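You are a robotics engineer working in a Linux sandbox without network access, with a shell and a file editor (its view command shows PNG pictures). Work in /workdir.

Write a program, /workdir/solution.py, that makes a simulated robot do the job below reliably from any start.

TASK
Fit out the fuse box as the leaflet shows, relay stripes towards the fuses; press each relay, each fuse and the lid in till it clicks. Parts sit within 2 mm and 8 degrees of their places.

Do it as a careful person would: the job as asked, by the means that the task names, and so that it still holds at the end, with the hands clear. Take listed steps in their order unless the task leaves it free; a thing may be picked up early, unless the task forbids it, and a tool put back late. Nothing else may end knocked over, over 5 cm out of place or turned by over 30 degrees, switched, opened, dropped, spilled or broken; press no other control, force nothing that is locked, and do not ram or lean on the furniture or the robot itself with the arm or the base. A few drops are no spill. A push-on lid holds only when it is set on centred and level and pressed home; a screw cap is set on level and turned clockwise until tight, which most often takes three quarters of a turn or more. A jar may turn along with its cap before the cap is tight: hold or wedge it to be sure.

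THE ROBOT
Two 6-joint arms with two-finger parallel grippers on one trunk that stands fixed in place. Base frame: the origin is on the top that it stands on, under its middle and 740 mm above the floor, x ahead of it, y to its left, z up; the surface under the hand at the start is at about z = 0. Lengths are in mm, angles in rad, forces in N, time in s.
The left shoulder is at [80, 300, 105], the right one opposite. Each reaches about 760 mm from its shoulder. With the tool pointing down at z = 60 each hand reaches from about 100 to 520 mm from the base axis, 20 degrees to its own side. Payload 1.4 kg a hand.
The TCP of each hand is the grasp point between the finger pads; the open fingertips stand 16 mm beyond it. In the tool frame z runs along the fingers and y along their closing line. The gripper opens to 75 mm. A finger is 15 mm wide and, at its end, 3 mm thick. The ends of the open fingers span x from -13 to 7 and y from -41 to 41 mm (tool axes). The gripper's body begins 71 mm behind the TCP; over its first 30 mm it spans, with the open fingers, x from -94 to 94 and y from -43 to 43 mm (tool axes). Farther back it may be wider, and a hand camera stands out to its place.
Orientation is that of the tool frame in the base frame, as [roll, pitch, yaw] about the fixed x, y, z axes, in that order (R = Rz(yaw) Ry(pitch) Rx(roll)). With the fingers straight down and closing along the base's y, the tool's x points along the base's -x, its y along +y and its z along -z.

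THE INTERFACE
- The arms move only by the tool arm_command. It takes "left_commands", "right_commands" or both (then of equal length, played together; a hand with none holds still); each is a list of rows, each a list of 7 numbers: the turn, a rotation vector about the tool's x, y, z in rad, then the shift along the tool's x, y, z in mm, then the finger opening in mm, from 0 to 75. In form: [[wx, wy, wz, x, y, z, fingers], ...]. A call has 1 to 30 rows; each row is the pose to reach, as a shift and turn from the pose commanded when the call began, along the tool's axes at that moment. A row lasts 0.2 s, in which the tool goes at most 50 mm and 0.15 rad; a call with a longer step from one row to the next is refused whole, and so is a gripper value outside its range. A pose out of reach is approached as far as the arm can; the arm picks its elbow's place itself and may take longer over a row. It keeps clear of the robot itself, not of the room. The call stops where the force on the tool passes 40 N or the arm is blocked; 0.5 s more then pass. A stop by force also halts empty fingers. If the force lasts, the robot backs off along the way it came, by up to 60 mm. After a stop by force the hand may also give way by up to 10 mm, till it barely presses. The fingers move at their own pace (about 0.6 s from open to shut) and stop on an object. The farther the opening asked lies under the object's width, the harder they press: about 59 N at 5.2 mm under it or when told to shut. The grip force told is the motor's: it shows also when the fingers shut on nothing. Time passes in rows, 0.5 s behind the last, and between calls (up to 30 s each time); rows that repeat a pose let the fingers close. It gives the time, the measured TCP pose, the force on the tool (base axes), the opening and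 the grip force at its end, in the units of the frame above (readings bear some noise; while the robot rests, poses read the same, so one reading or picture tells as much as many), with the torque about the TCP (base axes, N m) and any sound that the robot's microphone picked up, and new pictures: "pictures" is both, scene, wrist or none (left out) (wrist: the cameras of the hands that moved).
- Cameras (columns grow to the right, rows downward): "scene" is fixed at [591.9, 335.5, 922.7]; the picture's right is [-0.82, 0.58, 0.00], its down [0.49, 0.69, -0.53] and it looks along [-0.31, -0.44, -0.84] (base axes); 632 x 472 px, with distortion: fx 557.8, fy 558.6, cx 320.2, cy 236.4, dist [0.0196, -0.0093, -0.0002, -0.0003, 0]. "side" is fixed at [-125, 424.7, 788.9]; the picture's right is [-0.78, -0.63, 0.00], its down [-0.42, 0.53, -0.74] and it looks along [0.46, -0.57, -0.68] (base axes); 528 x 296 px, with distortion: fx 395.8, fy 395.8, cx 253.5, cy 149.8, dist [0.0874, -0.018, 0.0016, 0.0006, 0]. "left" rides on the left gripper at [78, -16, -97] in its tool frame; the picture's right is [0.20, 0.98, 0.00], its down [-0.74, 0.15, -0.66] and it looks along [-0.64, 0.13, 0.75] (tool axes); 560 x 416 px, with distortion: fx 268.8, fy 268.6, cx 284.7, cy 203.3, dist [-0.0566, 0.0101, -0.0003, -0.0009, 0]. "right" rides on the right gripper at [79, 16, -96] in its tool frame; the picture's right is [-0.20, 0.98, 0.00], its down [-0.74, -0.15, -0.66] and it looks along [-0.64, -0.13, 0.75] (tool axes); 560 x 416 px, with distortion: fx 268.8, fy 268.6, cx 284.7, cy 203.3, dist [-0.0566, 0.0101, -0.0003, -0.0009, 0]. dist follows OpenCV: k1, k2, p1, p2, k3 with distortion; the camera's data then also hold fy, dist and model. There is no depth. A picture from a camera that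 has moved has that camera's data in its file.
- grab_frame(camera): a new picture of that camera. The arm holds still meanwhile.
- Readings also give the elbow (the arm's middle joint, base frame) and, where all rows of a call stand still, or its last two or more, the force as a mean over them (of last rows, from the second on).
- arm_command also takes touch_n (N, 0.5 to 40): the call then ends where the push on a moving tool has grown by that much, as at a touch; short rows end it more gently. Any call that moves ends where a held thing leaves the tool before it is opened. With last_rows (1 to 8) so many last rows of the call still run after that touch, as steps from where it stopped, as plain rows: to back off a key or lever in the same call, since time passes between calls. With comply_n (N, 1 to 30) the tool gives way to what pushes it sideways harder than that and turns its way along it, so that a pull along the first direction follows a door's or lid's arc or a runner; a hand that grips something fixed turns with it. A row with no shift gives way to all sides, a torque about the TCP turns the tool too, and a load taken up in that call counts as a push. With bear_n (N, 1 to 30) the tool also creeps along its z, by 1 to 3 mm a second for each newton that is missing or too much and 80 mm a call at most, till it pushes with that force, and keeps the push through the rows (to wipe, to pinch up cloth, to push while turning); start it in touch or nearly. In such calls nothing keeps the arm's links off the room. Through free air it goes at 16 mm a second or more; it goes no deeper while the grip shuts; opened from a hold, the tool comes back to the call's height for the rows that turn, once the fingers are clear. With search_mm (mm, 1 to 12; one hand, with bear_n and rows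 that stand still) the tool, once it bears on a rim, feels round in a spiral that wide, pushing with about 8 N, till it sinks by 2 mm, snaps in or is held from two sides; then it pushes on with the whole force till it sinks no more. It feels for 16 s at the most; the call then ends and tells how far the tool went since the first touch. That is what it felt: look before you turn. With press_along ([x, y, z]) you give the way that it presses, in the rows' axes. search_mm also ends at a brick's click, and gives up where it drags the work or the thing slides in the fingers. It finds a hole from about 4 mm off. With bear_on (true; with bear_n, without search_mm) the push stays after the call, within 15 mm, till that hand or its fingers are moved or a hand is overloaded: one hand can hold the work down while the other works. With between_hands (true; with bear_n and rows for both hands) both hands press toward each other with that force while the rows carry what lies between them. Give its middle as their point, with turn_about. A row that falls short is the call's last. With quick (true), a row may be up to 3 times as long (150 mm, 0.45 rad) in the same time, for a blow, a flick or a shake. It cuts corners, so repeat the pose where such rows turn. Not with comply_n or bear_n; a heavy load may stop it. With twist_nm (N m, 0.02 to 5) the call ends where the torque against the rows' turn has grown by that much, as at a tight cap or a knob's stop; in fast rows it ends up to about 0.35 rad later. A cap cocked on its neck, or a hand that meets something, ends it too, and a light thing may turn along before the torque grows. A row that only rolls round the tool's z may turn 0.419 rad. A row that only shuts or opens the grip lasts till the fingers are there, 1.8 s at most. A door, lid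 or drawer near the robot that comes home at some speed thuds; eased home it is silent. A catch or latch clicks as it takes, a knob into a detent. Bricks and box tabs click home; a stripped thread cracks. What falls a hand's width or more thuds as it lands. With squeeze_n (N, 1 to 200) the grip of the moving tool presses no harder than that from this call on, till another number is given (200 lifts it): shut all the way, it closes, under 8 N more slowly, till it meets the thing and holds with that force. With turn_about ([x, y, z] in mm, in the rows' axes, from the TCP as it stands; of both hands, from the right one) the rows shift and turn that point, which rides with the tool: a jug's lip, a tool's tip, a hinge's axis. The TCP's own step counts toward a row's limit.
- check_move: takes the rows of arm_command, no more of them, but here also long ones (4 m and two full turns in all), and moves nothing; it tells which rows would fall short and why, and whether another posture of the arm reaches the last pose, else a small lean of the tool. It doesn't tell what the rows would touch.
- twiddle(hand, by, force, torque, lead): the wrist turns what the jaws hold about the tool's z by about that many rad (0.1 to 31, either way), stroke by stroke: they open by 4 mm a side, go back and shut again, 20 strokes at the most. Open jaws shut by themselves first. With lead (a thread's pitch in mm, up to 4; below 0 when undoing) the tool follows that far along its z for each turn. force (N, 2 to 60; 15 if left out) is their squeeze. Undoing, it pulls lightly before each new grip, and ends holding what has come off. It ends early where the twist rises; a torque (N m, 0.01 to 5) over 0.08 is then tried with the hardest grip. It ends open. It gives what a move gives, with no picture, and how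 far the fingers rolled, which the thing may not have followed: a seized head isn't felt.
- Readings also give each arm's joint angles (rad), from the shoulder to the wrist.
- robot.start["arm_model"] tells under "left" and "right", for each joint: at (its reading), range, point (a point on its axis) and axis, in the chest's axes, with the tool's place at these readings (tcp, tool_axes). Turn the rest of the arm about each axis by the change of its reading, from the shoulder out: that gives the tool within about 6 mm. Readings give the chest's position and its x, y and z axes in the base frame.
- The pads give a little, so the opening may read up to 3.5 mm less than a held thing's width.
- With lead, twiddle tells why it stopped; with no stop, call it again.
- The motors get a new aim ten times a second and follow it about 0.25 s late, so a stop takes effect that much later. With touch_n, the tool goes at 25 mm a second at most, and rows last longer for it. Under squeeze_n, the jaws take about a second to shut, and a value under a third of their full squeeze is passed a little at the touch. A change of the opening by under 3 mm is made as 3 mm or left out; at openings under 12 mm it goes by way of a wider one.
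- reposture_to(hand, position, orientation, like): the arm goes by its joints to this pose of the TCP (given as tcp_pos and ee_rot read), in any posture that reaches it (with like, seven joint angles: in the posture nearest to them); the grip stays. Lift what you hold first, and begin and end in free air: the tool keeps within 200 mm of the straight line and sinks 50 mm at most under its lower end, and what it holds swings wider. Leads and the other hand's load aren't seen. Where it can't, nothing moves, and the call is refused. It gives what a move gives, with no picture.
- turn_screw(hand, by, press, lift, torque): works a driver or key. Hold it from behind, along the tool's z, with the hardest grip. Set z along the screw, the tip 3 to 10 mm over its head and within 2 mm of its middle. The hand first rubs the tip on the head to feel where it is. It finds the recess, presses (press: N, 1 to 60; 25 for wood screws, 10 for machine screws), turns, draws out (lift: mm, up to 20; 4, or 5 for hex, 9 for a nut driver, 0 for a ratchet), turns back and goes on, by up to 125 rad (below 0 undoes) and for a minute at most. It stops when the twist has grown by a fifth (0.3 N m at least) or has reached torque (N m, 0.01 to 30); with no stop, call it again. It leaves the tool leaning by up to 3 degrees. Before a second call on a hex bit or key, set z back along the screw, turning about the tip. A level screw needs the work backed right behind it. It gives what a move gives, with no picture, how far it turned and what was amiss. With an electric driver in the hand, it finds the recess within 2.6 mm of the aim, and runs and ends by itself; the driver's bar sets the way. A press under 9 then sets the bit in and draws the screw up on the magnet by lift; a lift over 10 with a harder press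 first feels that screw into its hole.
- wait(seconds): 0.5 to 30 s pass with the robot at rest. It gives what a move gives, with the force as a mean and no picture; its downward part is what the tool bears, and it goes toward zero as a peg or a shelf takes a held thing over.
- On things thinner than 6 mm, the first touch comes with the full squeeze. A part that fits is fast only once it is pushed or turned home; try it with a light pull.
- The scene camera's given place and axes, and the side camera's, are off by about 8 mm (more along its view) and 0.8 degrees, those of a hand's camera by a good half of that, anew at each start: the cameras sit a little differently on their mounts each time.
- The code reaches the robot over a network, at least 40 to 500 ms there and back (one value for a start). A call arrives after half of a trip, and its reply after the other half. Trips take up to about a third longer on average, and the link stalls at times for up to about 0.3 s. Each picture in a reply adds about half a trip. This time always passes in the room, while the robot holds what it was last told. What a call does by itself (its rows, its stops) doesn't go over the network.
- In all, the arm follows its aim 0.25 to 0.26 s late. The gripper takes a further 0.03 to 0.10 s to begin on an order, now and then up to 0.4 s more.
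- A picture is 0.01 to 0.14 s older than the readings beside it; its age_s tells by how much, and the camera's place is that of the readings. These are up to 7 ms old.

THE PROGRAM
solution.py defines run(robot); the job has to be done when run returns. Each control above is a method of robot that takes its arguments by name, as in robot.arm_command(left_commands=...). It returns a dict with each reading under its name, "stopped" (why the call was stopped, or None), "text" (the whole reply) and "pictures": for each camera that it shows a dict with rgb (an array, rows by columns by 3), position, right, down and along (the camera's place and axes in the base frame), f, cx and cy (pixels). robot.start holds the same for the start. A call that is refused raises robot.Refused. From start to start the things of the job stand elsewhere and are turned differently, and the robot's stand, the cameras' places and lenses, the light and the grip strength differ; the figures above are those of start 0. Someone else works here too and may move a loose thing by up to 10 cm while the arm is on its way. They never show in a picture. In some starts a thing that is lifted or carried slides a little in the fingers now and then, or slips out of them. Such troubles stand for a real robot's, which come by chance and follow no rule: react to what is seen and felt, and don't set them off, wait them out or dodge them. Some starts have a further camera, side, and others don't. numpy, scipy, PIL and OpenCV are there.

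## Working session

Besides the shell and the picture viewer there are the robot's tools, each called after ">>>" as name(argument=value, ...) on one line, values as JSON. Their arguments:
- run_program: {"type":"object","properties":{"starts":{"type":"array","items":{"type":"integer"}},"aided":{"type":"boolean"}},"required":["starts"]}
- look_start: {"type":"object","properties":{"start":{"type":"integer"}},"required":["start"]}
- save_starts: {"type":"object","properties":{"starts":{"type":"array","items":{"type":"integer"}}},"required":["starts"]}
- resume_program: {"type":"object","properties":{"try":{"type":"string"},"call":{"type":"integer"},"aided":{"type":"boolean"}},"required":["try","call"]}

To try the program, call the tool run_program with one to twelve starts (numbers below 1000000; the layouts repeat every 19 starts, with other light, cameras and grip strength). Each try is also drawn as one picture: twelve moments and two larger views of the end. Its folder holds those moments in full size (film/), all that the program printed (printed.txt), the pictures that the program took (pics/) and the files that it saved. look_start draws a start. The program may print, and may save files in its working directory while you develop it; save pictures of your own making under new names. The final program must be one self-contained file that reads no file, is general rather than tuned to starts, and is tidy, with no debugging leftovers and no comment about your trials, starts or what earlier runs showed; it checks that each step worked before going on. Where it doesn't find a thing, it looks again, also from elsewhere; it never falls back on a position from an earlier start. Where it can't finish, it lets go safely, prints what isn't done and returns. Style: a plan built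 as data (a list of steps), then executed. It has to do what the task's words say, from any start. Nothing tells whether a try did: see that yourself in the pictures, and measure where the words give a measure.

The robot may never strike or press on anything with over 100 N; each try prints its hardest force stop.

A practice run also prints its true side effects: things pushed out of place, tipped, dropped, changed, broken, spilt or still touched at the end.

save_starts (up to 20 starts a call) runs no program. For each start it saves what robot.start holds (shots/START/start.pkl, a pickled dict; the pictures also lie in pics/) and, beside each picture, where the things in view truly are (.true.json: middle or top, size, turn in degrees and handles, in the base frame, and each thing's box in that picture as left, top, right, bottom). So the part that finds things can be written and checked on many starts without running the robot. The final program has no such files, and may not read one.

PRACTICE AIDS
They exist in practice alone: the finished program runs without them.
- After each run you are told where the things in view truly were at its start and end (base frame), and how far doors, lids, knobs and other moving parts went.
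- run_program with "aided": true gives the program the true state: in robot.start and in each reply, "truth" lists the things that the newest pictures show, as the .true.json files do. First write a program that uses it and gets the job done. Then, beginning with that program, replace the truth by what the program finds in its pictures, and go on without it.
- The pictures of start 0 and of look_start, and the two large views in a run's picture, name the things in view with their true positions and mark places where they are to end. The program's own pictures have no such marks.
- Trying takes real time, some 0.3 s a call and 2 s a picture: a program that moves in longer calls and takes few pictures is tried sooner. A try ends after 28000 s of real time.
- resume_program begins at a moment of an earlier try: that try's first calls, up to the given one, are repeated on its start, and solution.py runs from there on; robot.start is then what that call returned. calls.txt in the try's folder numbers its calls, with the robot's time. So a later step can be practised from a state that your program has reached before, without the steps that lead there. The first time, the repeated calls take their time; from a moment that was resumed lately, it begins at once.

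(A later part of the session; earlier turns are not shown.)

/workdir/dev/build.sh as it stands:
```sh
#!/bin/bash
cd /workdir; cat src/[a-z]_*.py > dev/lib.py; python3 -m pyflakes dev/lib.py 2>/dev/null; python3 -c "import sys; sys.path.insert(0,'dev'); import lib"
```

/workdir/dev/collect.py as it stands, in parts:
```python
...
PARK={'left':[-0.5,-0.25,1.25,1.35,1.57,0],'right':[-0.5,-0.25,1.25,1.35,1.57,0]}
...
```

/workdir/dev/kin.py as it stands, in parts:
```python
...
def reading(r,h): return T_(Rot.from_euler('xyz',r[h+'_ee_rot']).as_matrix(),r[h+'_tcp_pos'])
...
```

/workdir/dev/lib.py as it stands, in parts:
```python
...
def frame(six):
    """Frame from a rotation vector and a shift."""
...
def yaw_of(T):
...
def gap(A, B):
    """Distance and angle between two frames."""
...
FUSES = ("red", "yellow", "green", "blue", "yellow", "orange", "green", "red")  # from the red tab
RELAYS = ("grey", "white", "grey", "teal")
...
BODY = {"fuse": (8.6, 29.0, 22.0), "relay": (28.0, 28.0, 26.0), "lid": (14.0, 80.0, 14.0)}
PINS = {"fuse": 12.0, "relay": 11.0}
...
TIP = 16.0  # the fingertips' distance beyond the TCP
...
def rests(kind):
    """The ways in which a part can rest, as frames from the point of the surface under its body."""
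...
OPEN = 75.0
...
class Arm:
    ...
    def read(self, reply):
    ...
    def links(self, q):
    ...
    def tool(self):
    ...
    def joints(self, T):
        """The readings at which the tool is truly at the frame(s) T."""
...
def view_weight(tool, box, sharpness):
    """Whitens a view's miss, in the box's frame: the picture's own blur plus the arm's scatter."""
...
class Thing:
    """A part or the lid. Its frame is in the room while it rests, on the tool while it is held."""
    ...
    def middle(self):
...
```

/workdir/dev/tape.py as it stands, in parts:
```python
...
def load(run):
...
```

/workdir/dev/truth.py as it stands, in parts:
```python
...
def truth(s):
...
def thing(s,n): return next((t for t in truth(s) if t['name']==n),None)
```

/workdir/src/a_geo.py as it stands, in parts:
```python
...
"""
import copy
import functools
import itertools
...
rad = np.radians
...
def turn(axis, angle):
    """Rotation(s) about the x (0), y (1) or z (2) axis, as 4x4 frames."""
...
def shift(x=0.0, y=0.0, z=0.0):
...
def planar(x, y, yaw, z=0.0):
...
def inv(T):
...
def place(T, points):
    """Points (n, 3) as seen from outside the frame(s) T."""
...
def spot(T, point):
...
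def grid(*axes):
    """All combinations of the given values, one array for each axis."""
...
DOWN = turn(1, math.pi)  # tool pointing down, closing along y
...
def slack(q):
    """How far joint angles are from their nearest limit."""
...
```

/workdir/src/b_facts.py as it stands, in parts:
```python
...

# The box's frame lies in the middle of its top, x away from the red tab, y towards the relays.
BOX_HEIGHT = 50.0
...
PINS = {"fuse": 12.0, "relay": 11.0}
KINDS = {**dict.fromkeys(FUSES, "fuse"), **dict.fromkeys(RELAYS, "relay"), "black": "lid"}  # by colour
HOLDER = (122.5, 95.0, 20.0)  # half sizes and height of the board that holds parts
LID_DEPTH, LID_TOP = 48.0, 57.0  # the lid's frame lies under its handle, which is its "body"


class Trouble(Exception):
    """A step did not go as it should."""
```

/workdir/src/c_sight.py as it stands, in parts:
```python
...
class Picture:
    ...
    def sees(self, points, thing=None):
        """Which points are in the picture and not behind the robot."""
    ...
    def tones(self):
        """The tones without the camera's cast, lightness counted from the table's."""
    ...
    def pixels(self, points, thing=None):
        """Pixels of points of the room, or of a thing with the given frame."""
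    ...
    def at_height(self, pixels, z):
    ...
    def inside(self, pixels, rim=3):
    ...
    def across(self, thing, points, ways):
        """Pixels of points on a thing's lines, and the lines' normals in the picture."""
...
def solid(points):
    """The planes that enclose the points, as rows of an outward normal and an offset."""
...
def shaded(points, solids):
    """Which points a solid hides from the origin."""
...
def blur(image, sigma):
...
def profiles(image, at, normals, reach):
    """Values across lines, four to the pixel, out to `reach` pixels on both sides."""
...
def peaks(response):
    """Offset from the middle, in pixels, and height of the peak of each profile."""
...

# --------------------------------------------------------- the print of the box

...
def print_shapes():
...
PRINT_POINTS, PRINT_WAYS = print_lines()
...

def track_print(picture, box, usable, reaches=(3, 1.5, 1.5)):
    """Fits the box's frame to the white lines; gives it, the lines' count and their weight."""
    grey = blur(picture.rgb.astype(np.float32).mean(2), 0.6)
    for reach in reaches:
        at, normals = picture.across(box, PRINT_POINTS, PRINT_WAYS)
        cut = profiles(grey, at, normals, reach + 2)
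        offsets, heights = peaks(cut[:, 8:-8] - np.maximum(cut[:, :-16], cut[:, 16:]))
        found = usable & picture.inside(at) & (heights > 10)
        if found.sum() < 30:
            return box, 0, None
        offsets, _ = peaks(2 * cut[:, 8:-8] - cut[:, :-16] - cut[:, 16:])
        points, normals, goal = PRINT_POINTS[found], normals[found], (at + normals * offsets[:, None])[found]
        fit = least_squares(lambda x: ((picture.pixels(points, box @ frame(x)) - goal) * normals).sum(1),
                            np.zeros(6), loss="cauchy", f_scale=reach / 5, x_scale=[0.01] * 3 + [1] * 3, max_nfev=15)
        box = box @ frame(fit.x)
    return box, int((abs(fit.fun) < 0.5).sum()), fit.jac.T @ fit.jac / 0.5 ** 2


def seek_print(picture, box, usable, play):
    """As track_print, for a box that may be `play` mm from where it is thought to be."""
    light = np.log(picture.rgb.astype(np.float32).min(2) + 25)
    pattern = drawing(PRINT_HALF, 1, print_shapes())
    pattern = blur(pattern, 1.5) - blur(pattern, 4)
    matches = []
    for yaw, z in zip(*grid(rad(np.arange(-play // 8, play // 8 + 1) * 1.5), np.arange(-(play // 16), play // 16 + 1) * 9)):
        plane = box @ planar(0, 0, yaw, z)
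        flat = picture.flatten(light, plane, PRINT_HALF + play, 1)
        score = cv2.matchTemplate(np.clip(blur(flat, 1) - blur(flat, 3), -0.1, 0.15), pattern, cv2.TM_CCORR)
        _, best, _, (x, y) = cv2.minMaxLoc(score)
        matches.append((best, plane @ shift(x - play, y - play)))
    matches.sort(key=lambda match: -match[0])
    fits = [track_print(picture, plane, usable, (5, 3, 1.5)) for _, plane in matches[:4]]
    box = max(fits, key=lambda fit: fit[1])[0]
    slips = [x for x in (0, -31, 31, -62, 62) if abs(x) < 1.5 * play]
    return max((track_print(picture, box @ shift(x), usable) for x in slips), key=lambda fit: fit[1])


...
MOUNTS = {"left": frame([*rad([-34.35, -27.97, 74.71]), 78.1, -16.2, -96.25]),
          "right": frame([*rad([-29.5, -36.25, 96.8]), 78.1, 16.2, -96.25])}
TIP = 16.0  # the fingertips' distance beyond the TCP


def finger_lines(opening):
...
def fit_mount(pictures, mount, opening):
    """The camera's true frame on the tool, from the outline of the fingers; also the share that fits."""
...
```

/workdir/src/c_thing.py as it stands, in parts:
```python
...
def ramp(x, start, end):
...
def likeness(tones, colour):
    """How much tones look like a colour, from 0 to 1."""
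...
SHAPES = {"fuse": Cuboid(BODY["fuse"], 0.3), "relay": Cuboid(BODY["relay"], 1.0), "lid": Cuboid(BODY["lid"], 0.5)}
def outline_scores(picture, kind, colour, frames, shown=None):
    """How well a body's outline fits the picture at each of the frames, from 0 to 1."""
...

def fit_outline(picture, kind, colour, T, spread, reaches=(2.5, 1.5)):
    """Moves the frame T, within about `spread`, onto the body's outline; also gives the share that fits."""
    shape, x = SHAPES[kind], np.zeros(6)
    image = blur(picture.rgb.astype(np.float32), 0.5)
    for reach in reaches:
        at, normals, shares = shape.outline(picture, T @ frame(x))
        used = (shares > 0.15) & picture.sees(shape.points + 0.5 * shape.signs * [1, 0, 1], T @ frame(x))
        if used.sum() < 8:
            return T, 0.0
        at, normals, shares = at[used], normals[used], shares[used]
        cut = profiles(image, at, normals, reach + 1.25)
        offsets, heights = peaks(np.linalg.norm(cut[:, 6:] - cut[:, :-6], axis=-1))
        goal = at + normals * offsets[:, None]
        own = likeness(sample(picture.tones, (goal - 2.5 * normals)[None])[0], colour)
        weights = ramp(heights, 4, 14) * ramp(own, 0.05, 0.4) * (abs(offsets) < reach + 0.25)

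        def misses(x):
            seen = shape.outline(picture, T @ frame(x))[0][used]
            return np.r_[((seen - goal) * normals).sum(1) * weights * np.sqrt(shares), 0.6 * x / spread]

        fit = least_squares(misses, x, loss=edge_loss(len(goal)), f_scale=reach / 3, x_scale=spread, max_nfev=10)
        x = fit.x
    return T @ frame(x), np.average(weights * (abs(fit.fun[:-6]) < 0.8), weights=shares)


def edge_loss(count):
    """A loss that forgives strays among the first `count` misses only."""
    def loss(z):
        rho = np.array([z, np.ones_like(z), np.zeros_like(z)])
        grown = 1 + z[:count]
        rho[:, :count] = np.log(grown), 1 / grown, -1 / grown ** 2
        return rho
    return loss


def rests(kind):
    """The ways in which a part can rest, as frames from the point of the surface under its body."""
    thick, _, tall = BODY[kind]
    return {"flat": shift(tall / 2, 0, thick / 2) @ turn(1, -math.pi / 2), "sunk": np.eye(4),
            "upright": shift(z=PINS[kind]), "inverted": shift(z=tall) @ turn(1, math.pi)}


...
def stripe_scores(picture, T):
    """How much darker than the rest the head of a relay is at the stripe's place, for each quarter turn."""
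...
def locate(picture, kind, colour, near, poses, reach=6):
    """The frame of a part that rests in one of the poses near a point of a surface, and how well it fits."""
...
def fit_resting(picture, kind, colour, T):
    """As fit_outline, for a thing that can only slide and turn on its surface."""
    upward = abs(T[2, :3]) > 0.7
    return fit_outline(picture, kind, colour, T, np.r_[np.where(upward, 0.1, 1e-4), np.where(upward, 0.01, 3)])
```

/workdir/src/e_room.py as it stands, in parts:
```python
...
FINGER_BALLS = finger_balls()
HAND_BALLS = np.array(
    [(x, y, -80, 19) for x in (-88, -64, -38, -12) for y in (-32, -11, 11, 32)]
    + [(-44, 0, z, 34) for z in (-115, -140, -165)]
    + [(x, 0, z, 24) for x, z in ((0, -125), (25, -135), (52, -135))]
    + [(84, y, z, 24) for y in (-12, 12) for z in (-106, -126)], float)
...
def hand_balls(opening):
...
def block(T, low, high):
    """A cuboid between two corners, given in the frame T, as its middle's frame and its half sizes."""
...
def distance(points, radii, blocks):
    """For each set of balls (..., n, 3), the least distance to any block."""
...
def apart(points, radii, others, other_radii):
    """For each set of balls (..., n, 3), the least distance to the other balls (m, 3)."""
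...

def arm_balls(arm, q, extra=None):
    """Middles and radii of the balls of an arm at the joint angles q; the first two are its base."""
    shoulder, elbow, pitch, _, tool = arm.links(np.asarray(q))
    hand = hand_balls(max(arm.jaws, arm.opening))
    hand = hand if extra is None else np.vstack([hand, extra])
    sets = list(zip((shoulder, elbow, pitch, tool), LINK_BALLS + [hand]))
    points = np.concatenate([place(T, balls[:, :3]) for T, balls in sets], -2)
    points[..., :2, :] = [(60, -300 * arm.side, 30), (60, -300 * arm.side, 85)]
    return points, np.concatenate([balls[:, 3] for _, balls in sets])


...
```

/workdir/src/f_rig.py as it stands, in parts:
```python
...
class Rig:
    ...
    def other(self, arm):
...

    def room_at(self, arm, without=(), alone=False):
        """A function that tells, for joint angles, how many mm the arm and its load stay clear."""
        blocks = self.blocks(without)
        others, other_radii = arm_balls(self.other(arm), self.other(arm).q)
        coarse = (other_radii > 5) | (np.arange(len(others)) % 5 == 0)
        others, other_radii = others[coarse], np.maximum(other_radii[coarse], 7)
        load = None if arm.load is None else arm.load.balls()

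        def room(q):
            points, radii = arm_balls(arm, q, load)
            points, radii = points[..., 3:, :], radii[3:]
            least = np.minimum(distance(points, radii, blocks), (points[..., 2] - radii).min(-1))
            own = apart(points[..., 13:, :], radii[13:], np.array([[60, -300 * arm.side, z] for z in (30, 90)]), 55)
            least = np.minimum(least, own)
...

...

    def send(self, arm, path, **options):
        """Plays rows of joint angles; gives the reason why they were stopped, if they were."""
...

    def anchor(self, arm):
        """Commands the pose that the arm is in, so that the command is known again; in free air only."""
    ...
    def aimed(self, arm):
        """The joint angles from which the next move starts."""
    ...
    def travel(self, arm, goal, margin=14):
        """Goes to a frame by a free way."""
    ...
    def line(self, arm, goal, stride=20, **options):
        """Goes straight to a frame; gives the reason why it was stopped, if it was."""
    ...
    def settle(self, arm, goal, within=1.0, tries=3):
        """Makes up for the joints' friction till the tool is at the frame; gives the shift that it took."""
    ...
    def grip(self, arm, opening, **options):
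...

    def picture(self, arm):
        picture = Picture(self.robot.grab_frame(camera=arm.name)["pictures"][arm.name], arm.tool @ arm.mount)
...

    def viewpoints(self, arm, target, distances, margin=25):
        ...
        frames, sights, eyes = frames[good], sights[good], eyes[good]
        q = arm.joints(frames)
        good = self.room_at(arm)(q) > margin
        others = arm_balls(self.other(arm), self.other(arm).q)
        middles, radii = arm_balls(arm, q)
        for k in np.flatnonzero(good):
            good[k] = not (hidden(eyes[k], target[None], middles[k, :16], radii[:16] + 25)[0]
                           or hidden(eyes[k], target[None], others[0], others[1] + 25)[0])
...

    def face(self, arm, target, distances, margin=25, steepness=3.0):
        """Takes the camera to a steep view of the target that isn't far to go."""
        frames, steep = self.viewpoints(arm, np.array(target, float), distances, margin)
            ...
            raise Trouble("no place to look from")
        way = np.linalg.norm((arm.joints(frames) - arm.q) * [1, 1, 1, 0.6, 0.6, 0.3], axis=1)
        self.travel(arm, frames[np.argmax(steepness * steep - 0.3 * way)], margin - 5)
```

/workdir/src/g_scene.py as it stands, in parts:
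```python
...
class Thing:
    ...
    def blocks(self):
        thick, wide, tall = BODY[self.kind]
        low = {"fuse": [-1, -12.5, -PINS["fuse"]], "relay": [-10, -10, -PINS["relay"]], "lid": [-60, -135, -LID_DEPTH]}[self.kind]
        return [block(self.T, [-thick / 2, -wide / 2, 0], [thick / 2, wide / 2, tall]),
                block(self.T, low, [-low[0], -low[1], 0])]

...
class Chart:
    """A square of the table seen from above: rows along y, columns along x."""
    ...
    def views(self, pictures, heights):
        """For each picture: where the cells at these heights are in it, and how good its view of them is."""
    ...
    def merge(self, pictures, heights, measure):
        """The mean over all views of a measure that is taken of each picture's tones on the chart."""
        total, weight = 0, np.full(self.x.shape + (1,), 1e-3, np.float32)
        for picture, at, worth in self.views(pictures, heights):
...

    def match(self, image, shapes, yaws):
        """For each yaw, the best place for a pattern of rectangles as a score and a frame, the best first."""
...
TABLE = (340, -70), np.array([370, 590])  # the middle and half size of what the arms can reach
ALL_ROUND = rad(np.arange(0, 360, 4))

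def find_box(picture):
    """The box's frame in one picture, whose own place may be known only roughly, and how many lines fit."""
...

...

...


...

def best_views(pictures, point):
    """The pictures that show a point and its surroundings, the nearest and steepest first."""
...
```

```bash
cd /workdir; cat > src/h_plan.py <<'E'


# ------------------------------------------------------------ choosing grips

Grip = collections.namedtuple("Grip", "arm frame width opening ready score")  # the tool's frame on the thing
PAD = np.array([-0.5, 0, TIP - 4])  # where the fingers hold, on the tool


def pinch(point, yaw, tilt, roll=0.0):
    """Tool frames with the pads at a point. A negative tilt lowers the camera."""
    return shift(*point) @ turn(2, yaw) @ turn(0, roll) @ DOWN @ turn(1, tilt) @ shift(*-PAD)


def lowest(frames, balls):
    return (place(frames, balls[:, :3])[..., 2] - balls[:, 3]).min(-1)


def table_grips(part):
    """Ways to take a resting part: tool frames, the width between the pads, and which allow a handover."""
    T, (thick, wide, tall), pins = part.T, BODY[part.kind], PINS[part.kind]
    if abs(T[2, 2]) > 0.7:
        tilts = [-50, -45, -40, 25, 30, 35]
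        holds = [(1, [0, 0, tall / 2], wide)] + [(0, [0, 0, tall / 2], thick)] * (part.kind == "relay")
    else:
        tilts = [-45, -35, -25, -12, 0, 12, 22, 32]
        holds = [(1, [0, 0, 6], wide)] + [(2, [0, y, (tall - pins) / 2], tall + pins) for y in ((-8, 8) if part.kind == "fuse" else (0,))]
    for axis, point, width in holds:
        yaw, tilt, roll = grid(math.atan2(-T[0, axis], T[1, axis]) + np.array([0, math.pi]), rad(tilts), rad([-5, 0, 5]))
        frames = pinch(spot(T, point), yaw, tilt, roll)
        if abs(T[2, 2]) > 0.7:
            yield frames, width, np.zeros(len(frames), bool), abs(roll)
            continue
        headward = frames[:, :3, 0] @ T[:3, 2] > 0
        ready = (axis == 1) & np.where(headward, tilt > rad(-15), tilt < rad(-20))
        for height in ([0.5] if part.kind == "fuse" else [6, 12]):
            drop = lowest(frames, hand_balls(width)[:2 * len(FINGER_BALLS)]) - (T[2, 3] - thick / 2 + height)
            yield shift(z=-drop) @ frames, width, ready, abs(roll) + 0.15 * abs(tilt) + 0.1 * (axis == 2) + 0.005 * height


def choose_grips(rig, part, arms):
    """The grips on a resting part that are in reach and clear of other things, the surest first."""
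    blocks, found = rig.blocks((part,)), []
    for frames, width, ready, awkward in table_grips(part):
        for arm in arms:
            reach = np.minimum(arm.slack(frames), arm.slack(shift(z=50) @ frames))
            own = np.flatnonzero(reach > 0.04)
            if not len(own):
                continue
            room = rig.room_at(arm, (part,), alone=True, fingers=False)(arm.joints(frames[own]))
            for play in (7, 4.5, 2.5):
                fingers = hand_balls(width + 2 * play)[:2 * len(FINGER_BALLS)]
                clear = np.minimum(distance(place(frames[own], fingers[:, :3]), fingers[:, 3], blocks), room / 2)
                scores = np.minimum(clear, play) + 8 * np.minimum(reach[own] - 0.3, 0) - 10 * awkward[own]
                found += [Grip(arm, inv(part.T) @ frames[k], width, width + 2 * play, ready[k] and arm is rig.left, score)
                          for k, score, free in zip(own, scores, clear) if free > 1.2]
    return sorted(found, key=lambda grip: -grip.score)


def choose_bed(rig, arm):
    """The tool frame at which an arm can let go of its part, so that it lies free and handy for the left hand."""
    part = arm.load
    x, y = grid(np.arange(110, 480, 22.0), np.arange(-260, 380, 22.0))
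    beds = np.c_[x, y, 0 * x + 4][:, None]
    free = np.minimum(distance(beds, 0, rig.blocks()), 75)
    handy = free - 0.06 * np.hypot(x - 260, y - 80) - 0.03 * np.hypot(x - arm.tool[0, 3], y - arm.tool[1, 3])
    index, yaw, raised, rolled = grid(np.argsort(-handy)[:40], rad(np.arange(0, 360, 30)), rad([0, 10, 20, 30, 45, 60]),
                                      rad([0, 180] if part.kind == "fuse" else [0, 90, 180, 270]))
    grounds = planar(x[index], y[index], yaw)
    frames = grounds @ turn(1, raised) @ rests(part.kind)["flat"] @ turn(2, rolled) @ inv(part.T)
    again = np.max([rig.left.slack(grounds @ pinch([5, 0, 5], turned, rad(tilt))) for turned, tilt in ((0, 0), (math.pi, -25))], 0)
    good = frames[:, 2, 2] < -0.6
    frames, scores = frames[good], (handy[index] / 15 - 5 * raised + 8 * np.minimum(again, 0.4))[good]
    balls = np.vstack([hand_balls(arm.opening + 16)[:2 * len(FINGER_BALLS)], part.balls()])
    frames = shift(z=1 - lowest(frames, balls)) @ frames
    reach = np.minimum(arm.slack(frames), arm.slack(shift(z=50) @ frames))
    scores += np.where(reach > 0.08, 8 * np.minimum(reach, 0.3), -99) + 3 * np.minimum(lowest(frames, HAND_BALLS) / 20, 1)
    order = np.argsort(-scores)[:400]
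    order = order[reach[order] > 0.08]
    if len(order):
        room = rig.room_at(arm, alone=True, fingers=False)(arm.joints(frames[order]))
        clear = np.minimum(room, distance(place(frames[order], balls[:, :3]), balls[:, 3], rig.blocks()))
        best = np.argmax(np.where(clear > 6, scores[order] + np.minimum(clear, 25) / 5, -999))
        if clear[best] > 6:
            return frames[order[best]]
    raise Trouble("no free place to lay a part on")


def head_grip(arm, kind, socket, closing):
    """The tool's frame on a part, closing along the part's x (0) or y (1), that best reaches its socket."""
    yaw, tilt = grid(rad(np.array([90, 270]) - 90 * closing), rad([-30, -25, -20, -15, -10, 0, 10]))
    grips = pinch([0, 0, BODY[kind][2] - 9], yaw, tilt)
    reach = np.min([arm.slack(shift(z=z) @ socket @ grips) for z in (-8, 50)], 0)
    return grips, np.where(reach > 0.02, np.minimum(reach, 0.3) - 0.5 * abs(tilt + rad(20)), -9)


def choose_meeting(rig, grips):
    """Where a part is best held for passing it on, with these tool frames on it: low, over bare table."""
    random = np.random.default_rng(rig.routes)
    frames = shift(*random.uniform([120, -150, 90], [420, 250, 260], (20000, 3)).T)
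    frames[:, :3, :3] = Rotation.from_quat(random.normal(size=(len(frames), 4))).as_matrix()
    rooms, blocks = [rig.room_at(arm, alone=True) for arm in rig.arms], rig.blocks()
    for _ in range(5):
        tools = [(arm, room, frames @ grip @ shift(z=-back)) for arm, room, grip in zip(rig.arms, rooms, grips) for back in (0, 55)]
        scores = np.min([arm.slack(T) for arm, _, T in tools], 0)
        keep = np.argsort(-(np.minimum(scores, 0.35) - frames[:, 2, 3] / 2500))[:120]
        frames, scores = frames[keep], scores[keep]
        for arm, room, T in tools:
            scores = np.minimum(scores, np.nan_to_num(room(arm.joints(T[keep])) / 100, nan=-9))
        bare = distance(frames[:, None, :3, 3] * [1, 1, 0], 0, blocks)
        order = np.argsort(-(np.minimum(scores, 0.35) - frames[:, 2, 3] / 1500 + np.minimum(bare, 50) / 800))[:15]
        best, score = frames[order[0]], scores[order[0]]
        nudges = shift(*random.normal(0, 15, (3, 15 * 40)))
        nudges[:, :3, :3] = Rotation.from_rotvec(random.normal(0, 0.1, (len(nudges), 3))).as_matrix()
        frames = np.vstack([best[None], np.repeat(frames[order], 40, 0) @ nudges])
    if score < 0.12:
        raise Trouble("no place for the hands to meet")
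    return best
E
python3 - <<'E'
p='/workdir/src/a_geo.py'; s=open(p).read()
s=s.replace("import copy\n","import collections\nimport copy\n"); open(p,'w').write(s)
p='/workdir/src/f_rig.py'; s=open(p).read()
i=s.index("    def room_at("); j=s.index("    def send(")
s=s[:i]+'''    def room_at(self, arm, without=(), alone=False, fingers=True):
        """A function that tells, for joint angles, how many mm the arm and its load stay clear."""
        blocks = self.blocks(without)
        others, other_radii = arm_balls(self.other(arm), self.other(arm).q)
        coarse = (other_radii > 5) | (np.arange(len(others)) % 5 == 0)
        others, other_radii = others[coarse], np.maximum(other_radii[coarse], 7)
        base = np.array([[60, -300 * arm.side, z] for z in (30, 90)])

        def room(q):
            points, radii = arm_balls(arm, q, fingers)
            points, radii = points[..., 3:, :], radii[3:]
            least = np.minimum(distance(points, radii, blocks), (points[..., 2] - radii).min(-1))
            least = np.minimum(least, apart(points[..., 13:, :], radii[13:], base, 55))
            return least if alone else np.minimum(least, apart(points, radii, others, other_radii) - 5)

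        return room

'''+s[j:]
open(p,'w').write(s)
p='/workdir/src/e_room.py'; s=open(p).read()
s=s.replace('''def arm_balls(arm, q, extra=None):
    """Middles and radii of the balls of an arm at the joint angles q; the first two are its base."""''','''def arm_balls(arm, q, fingers=True):
    """Middles and radii of the balls of an arm and its load at the joint angles q; the first two are its base."""''')
s=s.replace('''    hand = hand_balls(max(arm.jaws, arm.opening))
    hand = hand if extra is None else np.vstack([hand, extra])
''','''    hand = hand_balls(max(arm.jaws, arm.opening))
    if not fingers:
        hand = hand[hand[:, 2] < -30]
    elif arm.load is not None:
        hand = np.vstack([hand, arm.load.balls()])
''')
open(p,'w').write(s)
E
dev/build.sh
cat > dev/fake.py <<'E'
"""A truth-built scene for offline planning."""
from dat import *
class Fake:
    Refused=KeyError
    def __init__(s,n): s.start=pickle.load(open(f'/workdir/shots/{n}/start.pkl','rb'))
class F(Rig):
    def __init__(s,n):
        super().__init__(Fake(n)); T=truth.truth(n); b=truth.thing(n,'fuse box'); s.box=planar(*b['centre'][:2],rad(b['yaw']),50); s.parts=[]
        for t in T:
            if t['name'].endswith(('fuse','relay')):
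                c,k=t['name'].split(); flat=t['tilt']>45
                s.parts.append(Thing(c,planar(*t['centre'][:2],rad(t['yaw']),0 if flat else 20)@(shift(-5.7)@rests(k)['flat'] if flat else np.eye(4))))
                if c=='orange': s.holder=planar(t['centre'][0]+30,t['centre'][1]-22.5,0)
        b=truth.thing(n,'clear lid'); s.lid=Thing('black',planar(*b['centre'][:2],rad(b['yaw']+90),57))
        s.leaf=planar(s.holder[0,3]+175,s.holder[1,3]-283,0)
        for a in s.arms: a.q=np.array(PARK[a.name])
    def blocks(s,without=()):
        B=[block(np.eye(4),[-250,-25,0],[25,25,900]),block(np.eye(4),[-45,-45,0],[45,45,70]),block(s.leaf@turn(1,rad(20)),[0,-210,-40],[200,210,282]),block(s.holder,[-122.5,-95,0],[122.5,95,20]),
          block(s.box,[-135,-60,-50],[135,60,0]),block(s.box,[-150,-68,-50],[150,68,-43]),block(s.box,[-150,-15,-50],[0,15,-8])]+[block(shift(60,y),[-36,-101,0],[36,101,5]) for y in (-300,300)]
        return B+[b for p in s.parts+[s.lid] if p not in without for b in p.blocks()]
E
cat > t.py <<'E'
import sys; sys.path.insert(0,'dev')
from fake import *
for n in range(19):
    r=F(n); o=[]; t0=time.time()
    for c in RELAYS+FUSES:
        opts=[(choose_grips(r,p,r.arms),p) for p in r.parts if p.colour==c]
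        if not opts: continue
        G,p=max(opts,key=lambda e:e[0][0].score if e[0] else -99); R=[g for g in G if g.ready]; r.parts.remove(p)
        if not G: o.append('%s:NONE%s'%(c[:2],p.middle.round())); continue
        if R and R[0].score>1: o.append('%s %.0f'%(c[:2],R[0].score)); continue
        g=G[0]; a=g.arm; a.load=Thing(c,inv(g.frame)); a.opening=g.width; a.jaws=0; a.q=a.joints(p.T@g.frame)
        try: B=choose_bed(r,a); b='%.0f°z%.0f'%(np.degrees(np.arcsin((B@a.load.T)[2,2])),(B@a.load.T)[2,3])
        except Trouble: b='NOBED'
        a.load=None; a.q=np.array(PARK[a.name]); a.jaws=a.opening=75
        o.append('%s [%s %s%.0f %s]'%(c[:2],'%.0f'%R[0].score if R else '-',a.name[0],g.score,b))
    print(n,' '.join(o),'%.0fs'%(time.time()-t0))
E
python3 t.py
```

```text
0 gr [- l7 20°z13] wh [- l7 20°z13] gr [- r6 0°z15] te [- l1 0°z15] re 5 ye 7 gr [- l5 30°z8] bl [-1 r6 0°z5] ye 7 or [- l5 30°z8] gr [-0 l4 0°z5] re [-1 l5 0°z5] 1s
1 gr [- l7 20°z13] wh [- l7 20°z13] gr 6 te 7 re 7 ye 6 gr [- l5 30°z8] ye 7 or [- l5 30°z8] gr 3 re [- r4 0°z5] 1s
2 gr [- l7 30°z13] wh [- l7 30°z13] gr [- l5 0°z15] te 3 re 7 ye 6 gr 3 bl 7 ye 6 or [- l5 30°z8] gr [- l5 30°z8] re 6 1s
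3 gr [- l7 20°z13] wh [- l7 20°z13] gr [- l4 0°z15] te [- l2 0°z15] re 6 ye 7 gr 4 bl 4 ye 7 or [- l5 30°z8] gr [- l5 30°z8] re 6 1s
4 gr [- l7 20°z13] wh [- l7 20°z13] gr [- l4 0°z15] te [- l6 0°z15] re [- l6 10°z5] ye 7 gr [- l5 30°z8] bl 7 ye 5 or [- l5 30°z8] gr [- l4 0°z5] re [-0 l3 0°z5] 1s
5 gr [- l7 20°z13] wh [- l7 20°z13] gr 6 te 6 re 7 ye 7 gr 6 bl 6 ye 6 or [- l5 30°z8] gr [- l5 30°z8] re [- r7 0°z5] 1s
6 gr [- l7 20°z13] wh [- l7 20°z13] gr [- l6 0°z15] te 6 re 7 ye 5 gr [- l5 30°z8] bl 5 ye 6 or [- l5 30°z8] gr [-1 l3 0°z5] re 2 1s
7 gr [- l7 20°z13] wh [- l7 30°z13] gr [- l5 -0°z15] te 6 re 6 ye 7 gr [- l5 0°z5] bl [-2 l5 0°z5] ye 5 or [- l5 30°z8] gr [- l5 30°z8] re [- l-0 0°z5] 1s
8 gr [- l7 30°z13] wh [- l7 30°z13] gr 5 te 4 re 6 ye 4 gr 7 bl [- r1 0°z5] ye [- l6 0°z5] or [- l5 30°z8] gr [- l5 30°z8] re 7 1s
9 gr [- l7 20°z13] wh [- l7 20°z13] gr 7 te 5 re [- l6 0°z5] ye [- l5 0°z5] gr [- l6 -0°z5] bl [0 l5 0°z5] ye [- r5 0°z5] or [- l5 30°z8] gr [- l5 30°z8] re 6 1s
10 gr [- l7 20°z13] wh [- l7 30°z13] gr 5 te [- l-1 10°z14] re 4 ye [0 r6 0°z5] gr [- r7 0°z5] bl 6 ye [- r3 0°z5] or [- l5 30°z8] gr [- l5 30°z8] re [- l5 0°z5] 1s
11 gr [- l7 20°z13] wh [- l7 20°z13] gr [- l5 0°z15] te [- l6 0°z15] re 7 ye 6 gr 7 bl 7 ye 3 or [- l5 30°z8] gr [- l5 30°z8] re [- l4 0°z5] 1s
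12 gr [- l7 20°z13] wh [- l7 20°z13] gr 1 te [- l7 0°z15] re 5 ye 7 gr 6 bl 6 ye 7 or [- l5 30°z8] gr [- l5 30°z8] re 7 1s
13 gr [- l7 30°z13] wh [- l7 30°z13] gr 6 te 6 re 7 ye [-1 r6 0°z5] gr 2 bl 6 ye [- r4 0°z5] or [- l5 30°z8] gr [- l5 30°z8] re 7 1s
14 gr [- l7 20°z13] wh [- l7 20°z13] gr [- l6 -0°z15] te 3 re 7 ye 7 gr 5 bl 7 ye 5 or [- l5 30°z8] gr [- l5 30°z8] re 6 1s
15 gr [- l7 20°z13] wh [- l7 20°z13] gr [- l4 0°z15] te 4 re 7 ye [0 l5 0°z5] gr [- r6 10°z5] bl 6 ye 3 or [- l5 30°z8] gr [- l5 30°z8] re 5 1s
16 gr [- l7 20°z13] wh [- l7 20°z13] gr [- l6 0°z15] te 6 re [- r7 0°z5] ye 7 gr 6 bl 5 ye 7 or [- l5 30°z8] gr [- l5 30°z8] re [- l5 0°z5] 1s
17 gr [- l7 30°z13] wh [- l7 30°z13] gr 6 te [- r5 0°z15] re 5 ye 7 gr 6 bl 4 ye 6 or [- l5 30°z8] gr [- l5 30°z8] re 7 1s
18 gr [- l7 30°z13] wh [- l7 30°z13] gr 2 te [- l5 0°z15] re [- l7 0°z5] ye 3 gr 5 bl 6 ye 4 or [- l5 30°z8] gr [- l5 30°z8] re 6 1s
```

```bash
cd /workdir; python3 - <<'E'
p='src/b_facts.py'; s=open(p).read()
i=s.index('# The box\'s frame'); j=s.index('class Trouble')
s=s[:i]+'''KINDS = {**dict.fromkeys(FUSES, "fuse"), **dict.fromkeys(RELAYS, "relay"), "black": "lid"}  # by colour

# The box's frame lies in the middle of its top, x away from the red tab, y towards the relays.
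BOX_HEIGHT = 50.0
SOCKETS = {"fuse": [shift((i - 3.5) * 31, -27) for i in range(8)],
           "relay": [shift((i - 1.5) * 62, 30) for i in range(4)],
           "lid": [planar(0, 0, math.pi / 2, 38)]}
OUTLINE = {"fuse": (5.95, 16.25), "relay": (15.7, 15.8)}  # half sizes of the printed frames

# A thing's frame lies under its body, z towards its head, a relay's stripe at -y; when it is
# seated, that is its socket's frame. The lid's body is its handle, which is black.
BODY = {"fuse": (8.6, 29.0, 22.0), "relay": (28.0, 28.0, 26.0), "lid": (14.0, 80.0, 14.0)}
PINS = {"fuse": 12.0, "relay": 11.0, "lid": 48.0}  # how far the thing reaches below its body
STROKE = {"fuse": 12.0, "relay": 11.0, "lid": 10.0}  # from the first touch to the seat
LID_TOP = 57.0  # while it waits on its board

HOLDER = (122.5, 95.0, 20.0)  # half sizes and height of the board that holds parts
SLOTS = {"fuse": [(x, y, 13, 1.8) for x in (-92, -29.3) for y in (-67.5, -22.5, 22.5, 67.5)],
         "relay": [(x, y, 11, 10.3) for x in (32, 92) for y in (-31.7, 31.7)]}


'''+s[j:]
s=s.replace('"teal")\n\nKINDS','"teal")\nKINDS')
open(p,'w').write(s)

p='src/c_sight.py'; s=open(p).read()
i=s.index('def track_print'); j=s.index('def seek_print')
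s=s[:i]+'''def track_print(picture, box, usable, reaches=(3, 1.5, 1.5), spread=(1, 1, 1, 99, 99, 99)):
    """Fits the box's frame to the white lines; gives it, the lines' count and their weight."""
    grey, x = blur(picture.rgb.astype(np.float32).mean(2), 0.6), np.zeros(6)
    for reach in reaches:
        at, normals = picture.across(box @ frame(x), PRINT_POINTS, PRINT_WAYS)
        cut = profiles(grey, at, normals, reach + 2)
        _, heights = peaks(cut[:, 8:-8] - np.maximum(cut[:, :-16], cut[:, 16:]))
        found = usable & picture.inside(at) & (heights > 10)
        if found.sum() < 30:
            return box, 0, None
        offsets, _ = peaks(2 * cut[:, 8:-8] - cut[:, :-16] - cut[:, 16:])
        points, normals, goal = PRINT_POINTS[found], normals[found], (at + normals * offsets[:, None])[found]
        fit = least_squares(lambda x: np.r_[((picture.pixels(points, box @ frame(x)) - goal) * normals).sum(1), 0.6 * x / spread],
                            x, loss=edge_loss(len(goal)), f_scale=reach / 5, x_scale=[0.01] * 3 + [1] * 3, max_nfev=15)
        x = fit.x
    return box @ frame(x), int((abs(fit.fun[:-6]) < 0.5).sum()), fit.jac.T @ fit.jac / 0.5 ** 2


'''+s[j:]
t=open('src/c_thing.py').read()
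i=t.index('def edge_loss'); j=t.index('def rests')
loss=t[i:j]; t=t[:i]+t[j:]
s=s.replace('# --------------------------------------------------------- the print of the box',loss+'# --------------------------------------------------------- the print of the box')
open(p,'w').write(s)
t=t.replace('''    shape, x = SHAPES[kind], np.zeros(6)
''','''    shape, x, spread = SHAPES[kind], np.zeros(7), np.r_[spread, 0.3]  # the last: pixels by which blur widens it
''').replace("return np.r_[((seen - goal) * normals).sum(1) * weights * np.sqrt(shares), 0.6 * x / spread]","return np.r_[(((seen - goal) * normals).sum(1) + x[6]) * weights * np.sqrt(shares), 0.6 * x / spread]").replace("abs(fit.fun[:-6]) < 0.8","abs(fit.fun[:-7]) < 0.8")
t=t.replace('''def fit_outline(picture, kind, colour, T, spread, reaches=(2.5, 1.5)):
    """Moves the frame T, within about `spread`, onto the body's outline; also gives the share that fits."""''','''def fit_outline(picture, kind, colour, T, spread, reaches=(2.5, 1.5), axes=np.eye(4)):
    """Moves the frame T onto the body's outline, by about `spread` along `axes`; also gives the share that fits."""''')
t=t.replace("T @ frame(x)","moved(x)").replace('''    image = blur(picture.rgb.astype(np.float32), 0.5)
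''','''    image = blur(picture.rgb.astype(np.float32), 0.5)

    def moved(x):
        return T @ axes @ frame(x) @ inv(axes)

''')
t=t.replace("np.where(upward, 0.01, 3)])","np.where(upward, 1, 4)], axes=shift(*SHAPES[kind].middle))")
t+='''

def locate_held(picture, thing, tool, play):
    """The frame of a thing between the pads of a tool, on that tool, and how well it fits."""
    kind, colour = thing.kind, thing.colour
    pads, shape = tool @ shift(*PAD), SHAPES[kind]
    start = tool @ thing.T
    x, z, pitch = grid(*[np.linspace(-play, play, 1 + 2 * math.ceil(play / 1.2))] * 2, rad(np.arange(-play, play + 0.1) * 2.5))
    frames = pads @ shift(x, 0, z) @ turn(1, pitch) @ inv(pads) @ start
    shown = picture.sees(shape.points + 0.5 * shape.signs * [1, 0, 1], start)
    scores = outline_scores(picture, kind, colour, frames, shown) - 0.004 * np.hypot(x, z) - 0.15 * abs(pitch)
    fits = [fit_outline(picture, kind, colour, T, np.r_[rad([0.7, 1.5, 0.7]), 1.5, 0.5, 1.5], axes=inv(T) @ pads)
            for T in (start, frames[scores.argmax()])]
    T, share = fits[fits[1][1] > fits[0][1] + 0.12]
    return inv(tool) @ T, share


def locate_offered(picture, thing, T):
    """The frame of a thing that the other hand holds near the frame T, and how well it fits."""
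    shape = SHAPES[thing.kind]
    slips = np.stack(grid(*[np.arange(-9, 9.1, 1.2)] * 2, [0]), -1) @ picture.pose[:3, :3].T
    frames = shift(*slips.T) @ T
    shown = picture.sees(shape.points + 0.5 * shape.signs, T)
    scores = outline_scores(picture, thing.kind, thing.colour, frames, shown) - 0.005 * np.linalg.norm(slips, axis=1)
    return fit_outline(picture, thing.kind, thing.colour, frames[scores.argmax()], np.r_[rad([1.5] * 3), [1.5] * 3],
                       axes=shift(*shape.middle))
'''
open('src/c_thing.py','w').write(t)
s=open('src/c_sight.py').read()
s=s.replace("TIP = 16.0  # the fingertips' distance beyond the TCP\n","TIP = 16.0  # the fingertips' distance beyond the TCP\nPAD = np.array([-0.5, 0, TIP - 4])  # where the fingers hold, on the tool\n")
open('src/c_sight.py','w').write(s)

p='src/h_plan.py'; s=open(p).read()
s=s.replace("PAD = np.array([-0.5, 0, TIP - 4])  # where the fingers hold, on the tool\n","")
s=s.replace('''    if score < 0.12:
        raise Trouble("no place for the hands to meet")
    return best
''','''    return best, score


def lid_grip(rig, lid):
    """The right hand's grip on the lid's handle, and the seat, of two, that it reaches best with it."""
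    arm = rig.right
    yaw, tilt, way = grid(rad([90, 270]), rad(np.arange(-30, 31, 5)), rad([0, 180]))
    grips = pinch([0, 0, 0], yaw, tilt)
    grips = shift(z=2.5 - lowest(grips, hand_balls(0)[:len(FINGER_BALLS)])) @ grips
    seats = SOCKETS["lid"][0] @ turn(2, way)
    reach = np.min([arm.slack(shift(z=z) @ T @ grips) for T in (lid.T, rig.box @ seats) for z in (-8, 65)], 0)
    best = np.argmax(np.minimum(reach, 0.3) - 0.3 * abs(tilt + rad(10)))
    return Grip(arm, grips[best], BODY["lid"][0], 36, reach[best] > 0.03, 9), seats[best]
''')
s=s.replace('''    return grips, np.where(reach > 0.02, np.minimum(reach, 0.3) - 0.5 * abs(tilt + rad(20)), -9)''','''    if reach.max() < 0.02:
        raise Trouble("the socket is out of reach")
    return grips[np.argmax(np.where(reach > 0.02, np.minimum(reach, 0.3) - 0.5 * abs(tilt + rad(20)), -9))]''')
open(p,'w').write(s)

p='src/g_scene.py'; s=open(p).read()
s=s.replace('''        low = {"fuse": [-1, -12.5, -PINS["fuse"]], "relay": [-10, -10, -PINS["relay"]], "lid": [-60, -135, -LID_DEPTH]}[self.kind]
''','''        x, y = {"fuse": (1, 12.5), "relay": (10, 10), "lid": (60, 135)}[self.kind]
''').replace("block(self.T, low, [-low[0], -low[1], 0])]","block(self.T, [-x, -y, -PINS[self.kind]], [x, y, 0])]")
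i=s.index('def find_box'); j=s.index('def best_views')
s=s[:i]+'''def find_box(picture, usable):
    """Seeks the box all over a picture whose own place may be known only roughly; gives what track_print does."""
    chart = Chart(picture.at_height([picture.centre - [0, 60]], BOX_HEIGHT)[0], 330, 2.5)

    def lines(tones):
        light, plain = tones[..., 2], blur(likeness(tones, "metal"), 2)
        return np.clip(blur(light, 0.8) - blur(light, 2), -0.05, 0.1) * plain * ramp(blur(light, 5), 0.3, -0.2)

    image = chart.merge([picture], BOX_HEIGHT, lines)[..., 0]
    shapes = [(x, y, a + (value > 0), b + (value > 0), value) for x, y, a, b, value in print_shapes()]
    for _, ground in chart.match(image, shapes, ALL_ROUND)[:4]:
        guess = shift(z=BOX_HEIGHT) @ ground
        box, count, weight = seek_print(picture, guess, np.ones(len(PRINT_POINTS), bool), 48)
        if box[2, 2] > 0.97 and count > max(0.6 * usable(box).sum(), 60):
            slipped = max(track_print(picture, box @ shift(x), usable(box @ shift(x)))[1] for x in (-62, 62))
            if count > 1.08 * slipped:
                return box, count, weight
    return None, 0, None


def find_holder(pictures):
    """The frame under the middle of the board that holds parts, or None."""
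    def holes(tones):
        dark = cv2.morphologyEx(tones[..., 2], cv2.MORPH_BLACKHAT, np.ones((27, 27)))
        return ramp(dark, 0.1, 0.6) * ramp(blur(tones[..., 1], 12), 0.1, 0.25)

    slots = SLOTS["fuse"] + SLOTS["relay"]
    shapes = [(0, 0, 110, 85, -0.05)] + [(x, y, a + 4, b + 4, -0.3) for x, y, a, b in slots] + [(*slot, 1) for slot in slots]
    chart = Chart(*TABLE, 2)
    _, T = chart.match(chart.merge(pictures, HOLDER[2], holes)[..., 0], shapes, ALL_ROUND)[0]
    chart = Chart(T[:2, 3], 165, 1)
    score, T = chart.match(chart.merge(pictures, HOLDER[2], holes)[..., 0], shapes, yaw_of(T) + rad(np.arange(-3, 3.1, 0.5)))[0]
    return T if score > 0.25 else None


def find_leaflet(pictures):
    """The frame in the middle of the leaflet's foot, x pointing behind it, or None."""
    chart = Chart(*TABLE, 3)
    image = chart.merge(pictures, 0, lambda tones: likeness(tones, "metal") * ramp(tones[..., 2], -0.6, -0.1))[..., 0]
    score, T = chart.match(image, [(6, 0, 24, 240, -1), (15, 0, 15, 210, 1)], rad(np.arange(-30, 31, 1.5)))[0]
    return T if score > 0.55 else None


def find_lid(pictures, floor):
    """The lid, where it waits on the table, or None."""
    def bar(tones):
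        dark = cv2.morphologyEx(tones[..., 2], cv2.MORPH_BLACKHAT, np.ones((13, 13)))
        return ramp(dark, 0.1, 0.5) * blur(likeness(tones, "metal"), 10)

    chart = Chart(*TABLE, 2.5)
    image = chart.merge(pictures, LID_TOP + 10, bar)[..., 0] * cv2.erode(np.float32(floor(chart.x, chart.y) == 0), np.ones((25, 25)))
    score, T = chart.match(image, [(0, 0, 22, 55, -0.35), (0, 0, 7, 40, 1)], ALL_ROUND[:45])[0]
    return Thing("black", shift(z=LID_TOP) @ T) if score > 0.2 else None


def find_parts(pictures, chart, floor, colours):
    """What may be parts of these colours; floor(x, y) is the height that they rest at, NaN where none can."""
    heights = floor(chart.x, chart.y)
    radii = np.hypot(*np.meshgrid(*[np.arange(-16, 17) * chart.step] * 2))
    disc, ring = (radii < 10).astype(np.float32), ((radii > 25) & (radii < 32)).astype(np.float32)
    for kind, lift in (("fuse", np.where(heights == HOLDER[2], 18, 7)), ("relay", 23)):
        own = [colour for colour in colours if KINDS[colour] == kind]
        if not own:
            continue
        images = chart.merge(pictures, np.nan_to_num(heights) + lift, lambda tones: np.dstack([likeness(tones, c) for c in own]))
        for colour, image in zip(own, np.moveaxis(images, -1, 0)):
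            blobs = cv2.filter2D(image, -1, disc / disc.sum() - ring / ring.sum()) * np.isfinite(heights)
            for _ in range(6):
                cell = np.unravel_index(blobs.argmax(), blobs.shape)
                if blobs[cell] < 0.15:
                    break
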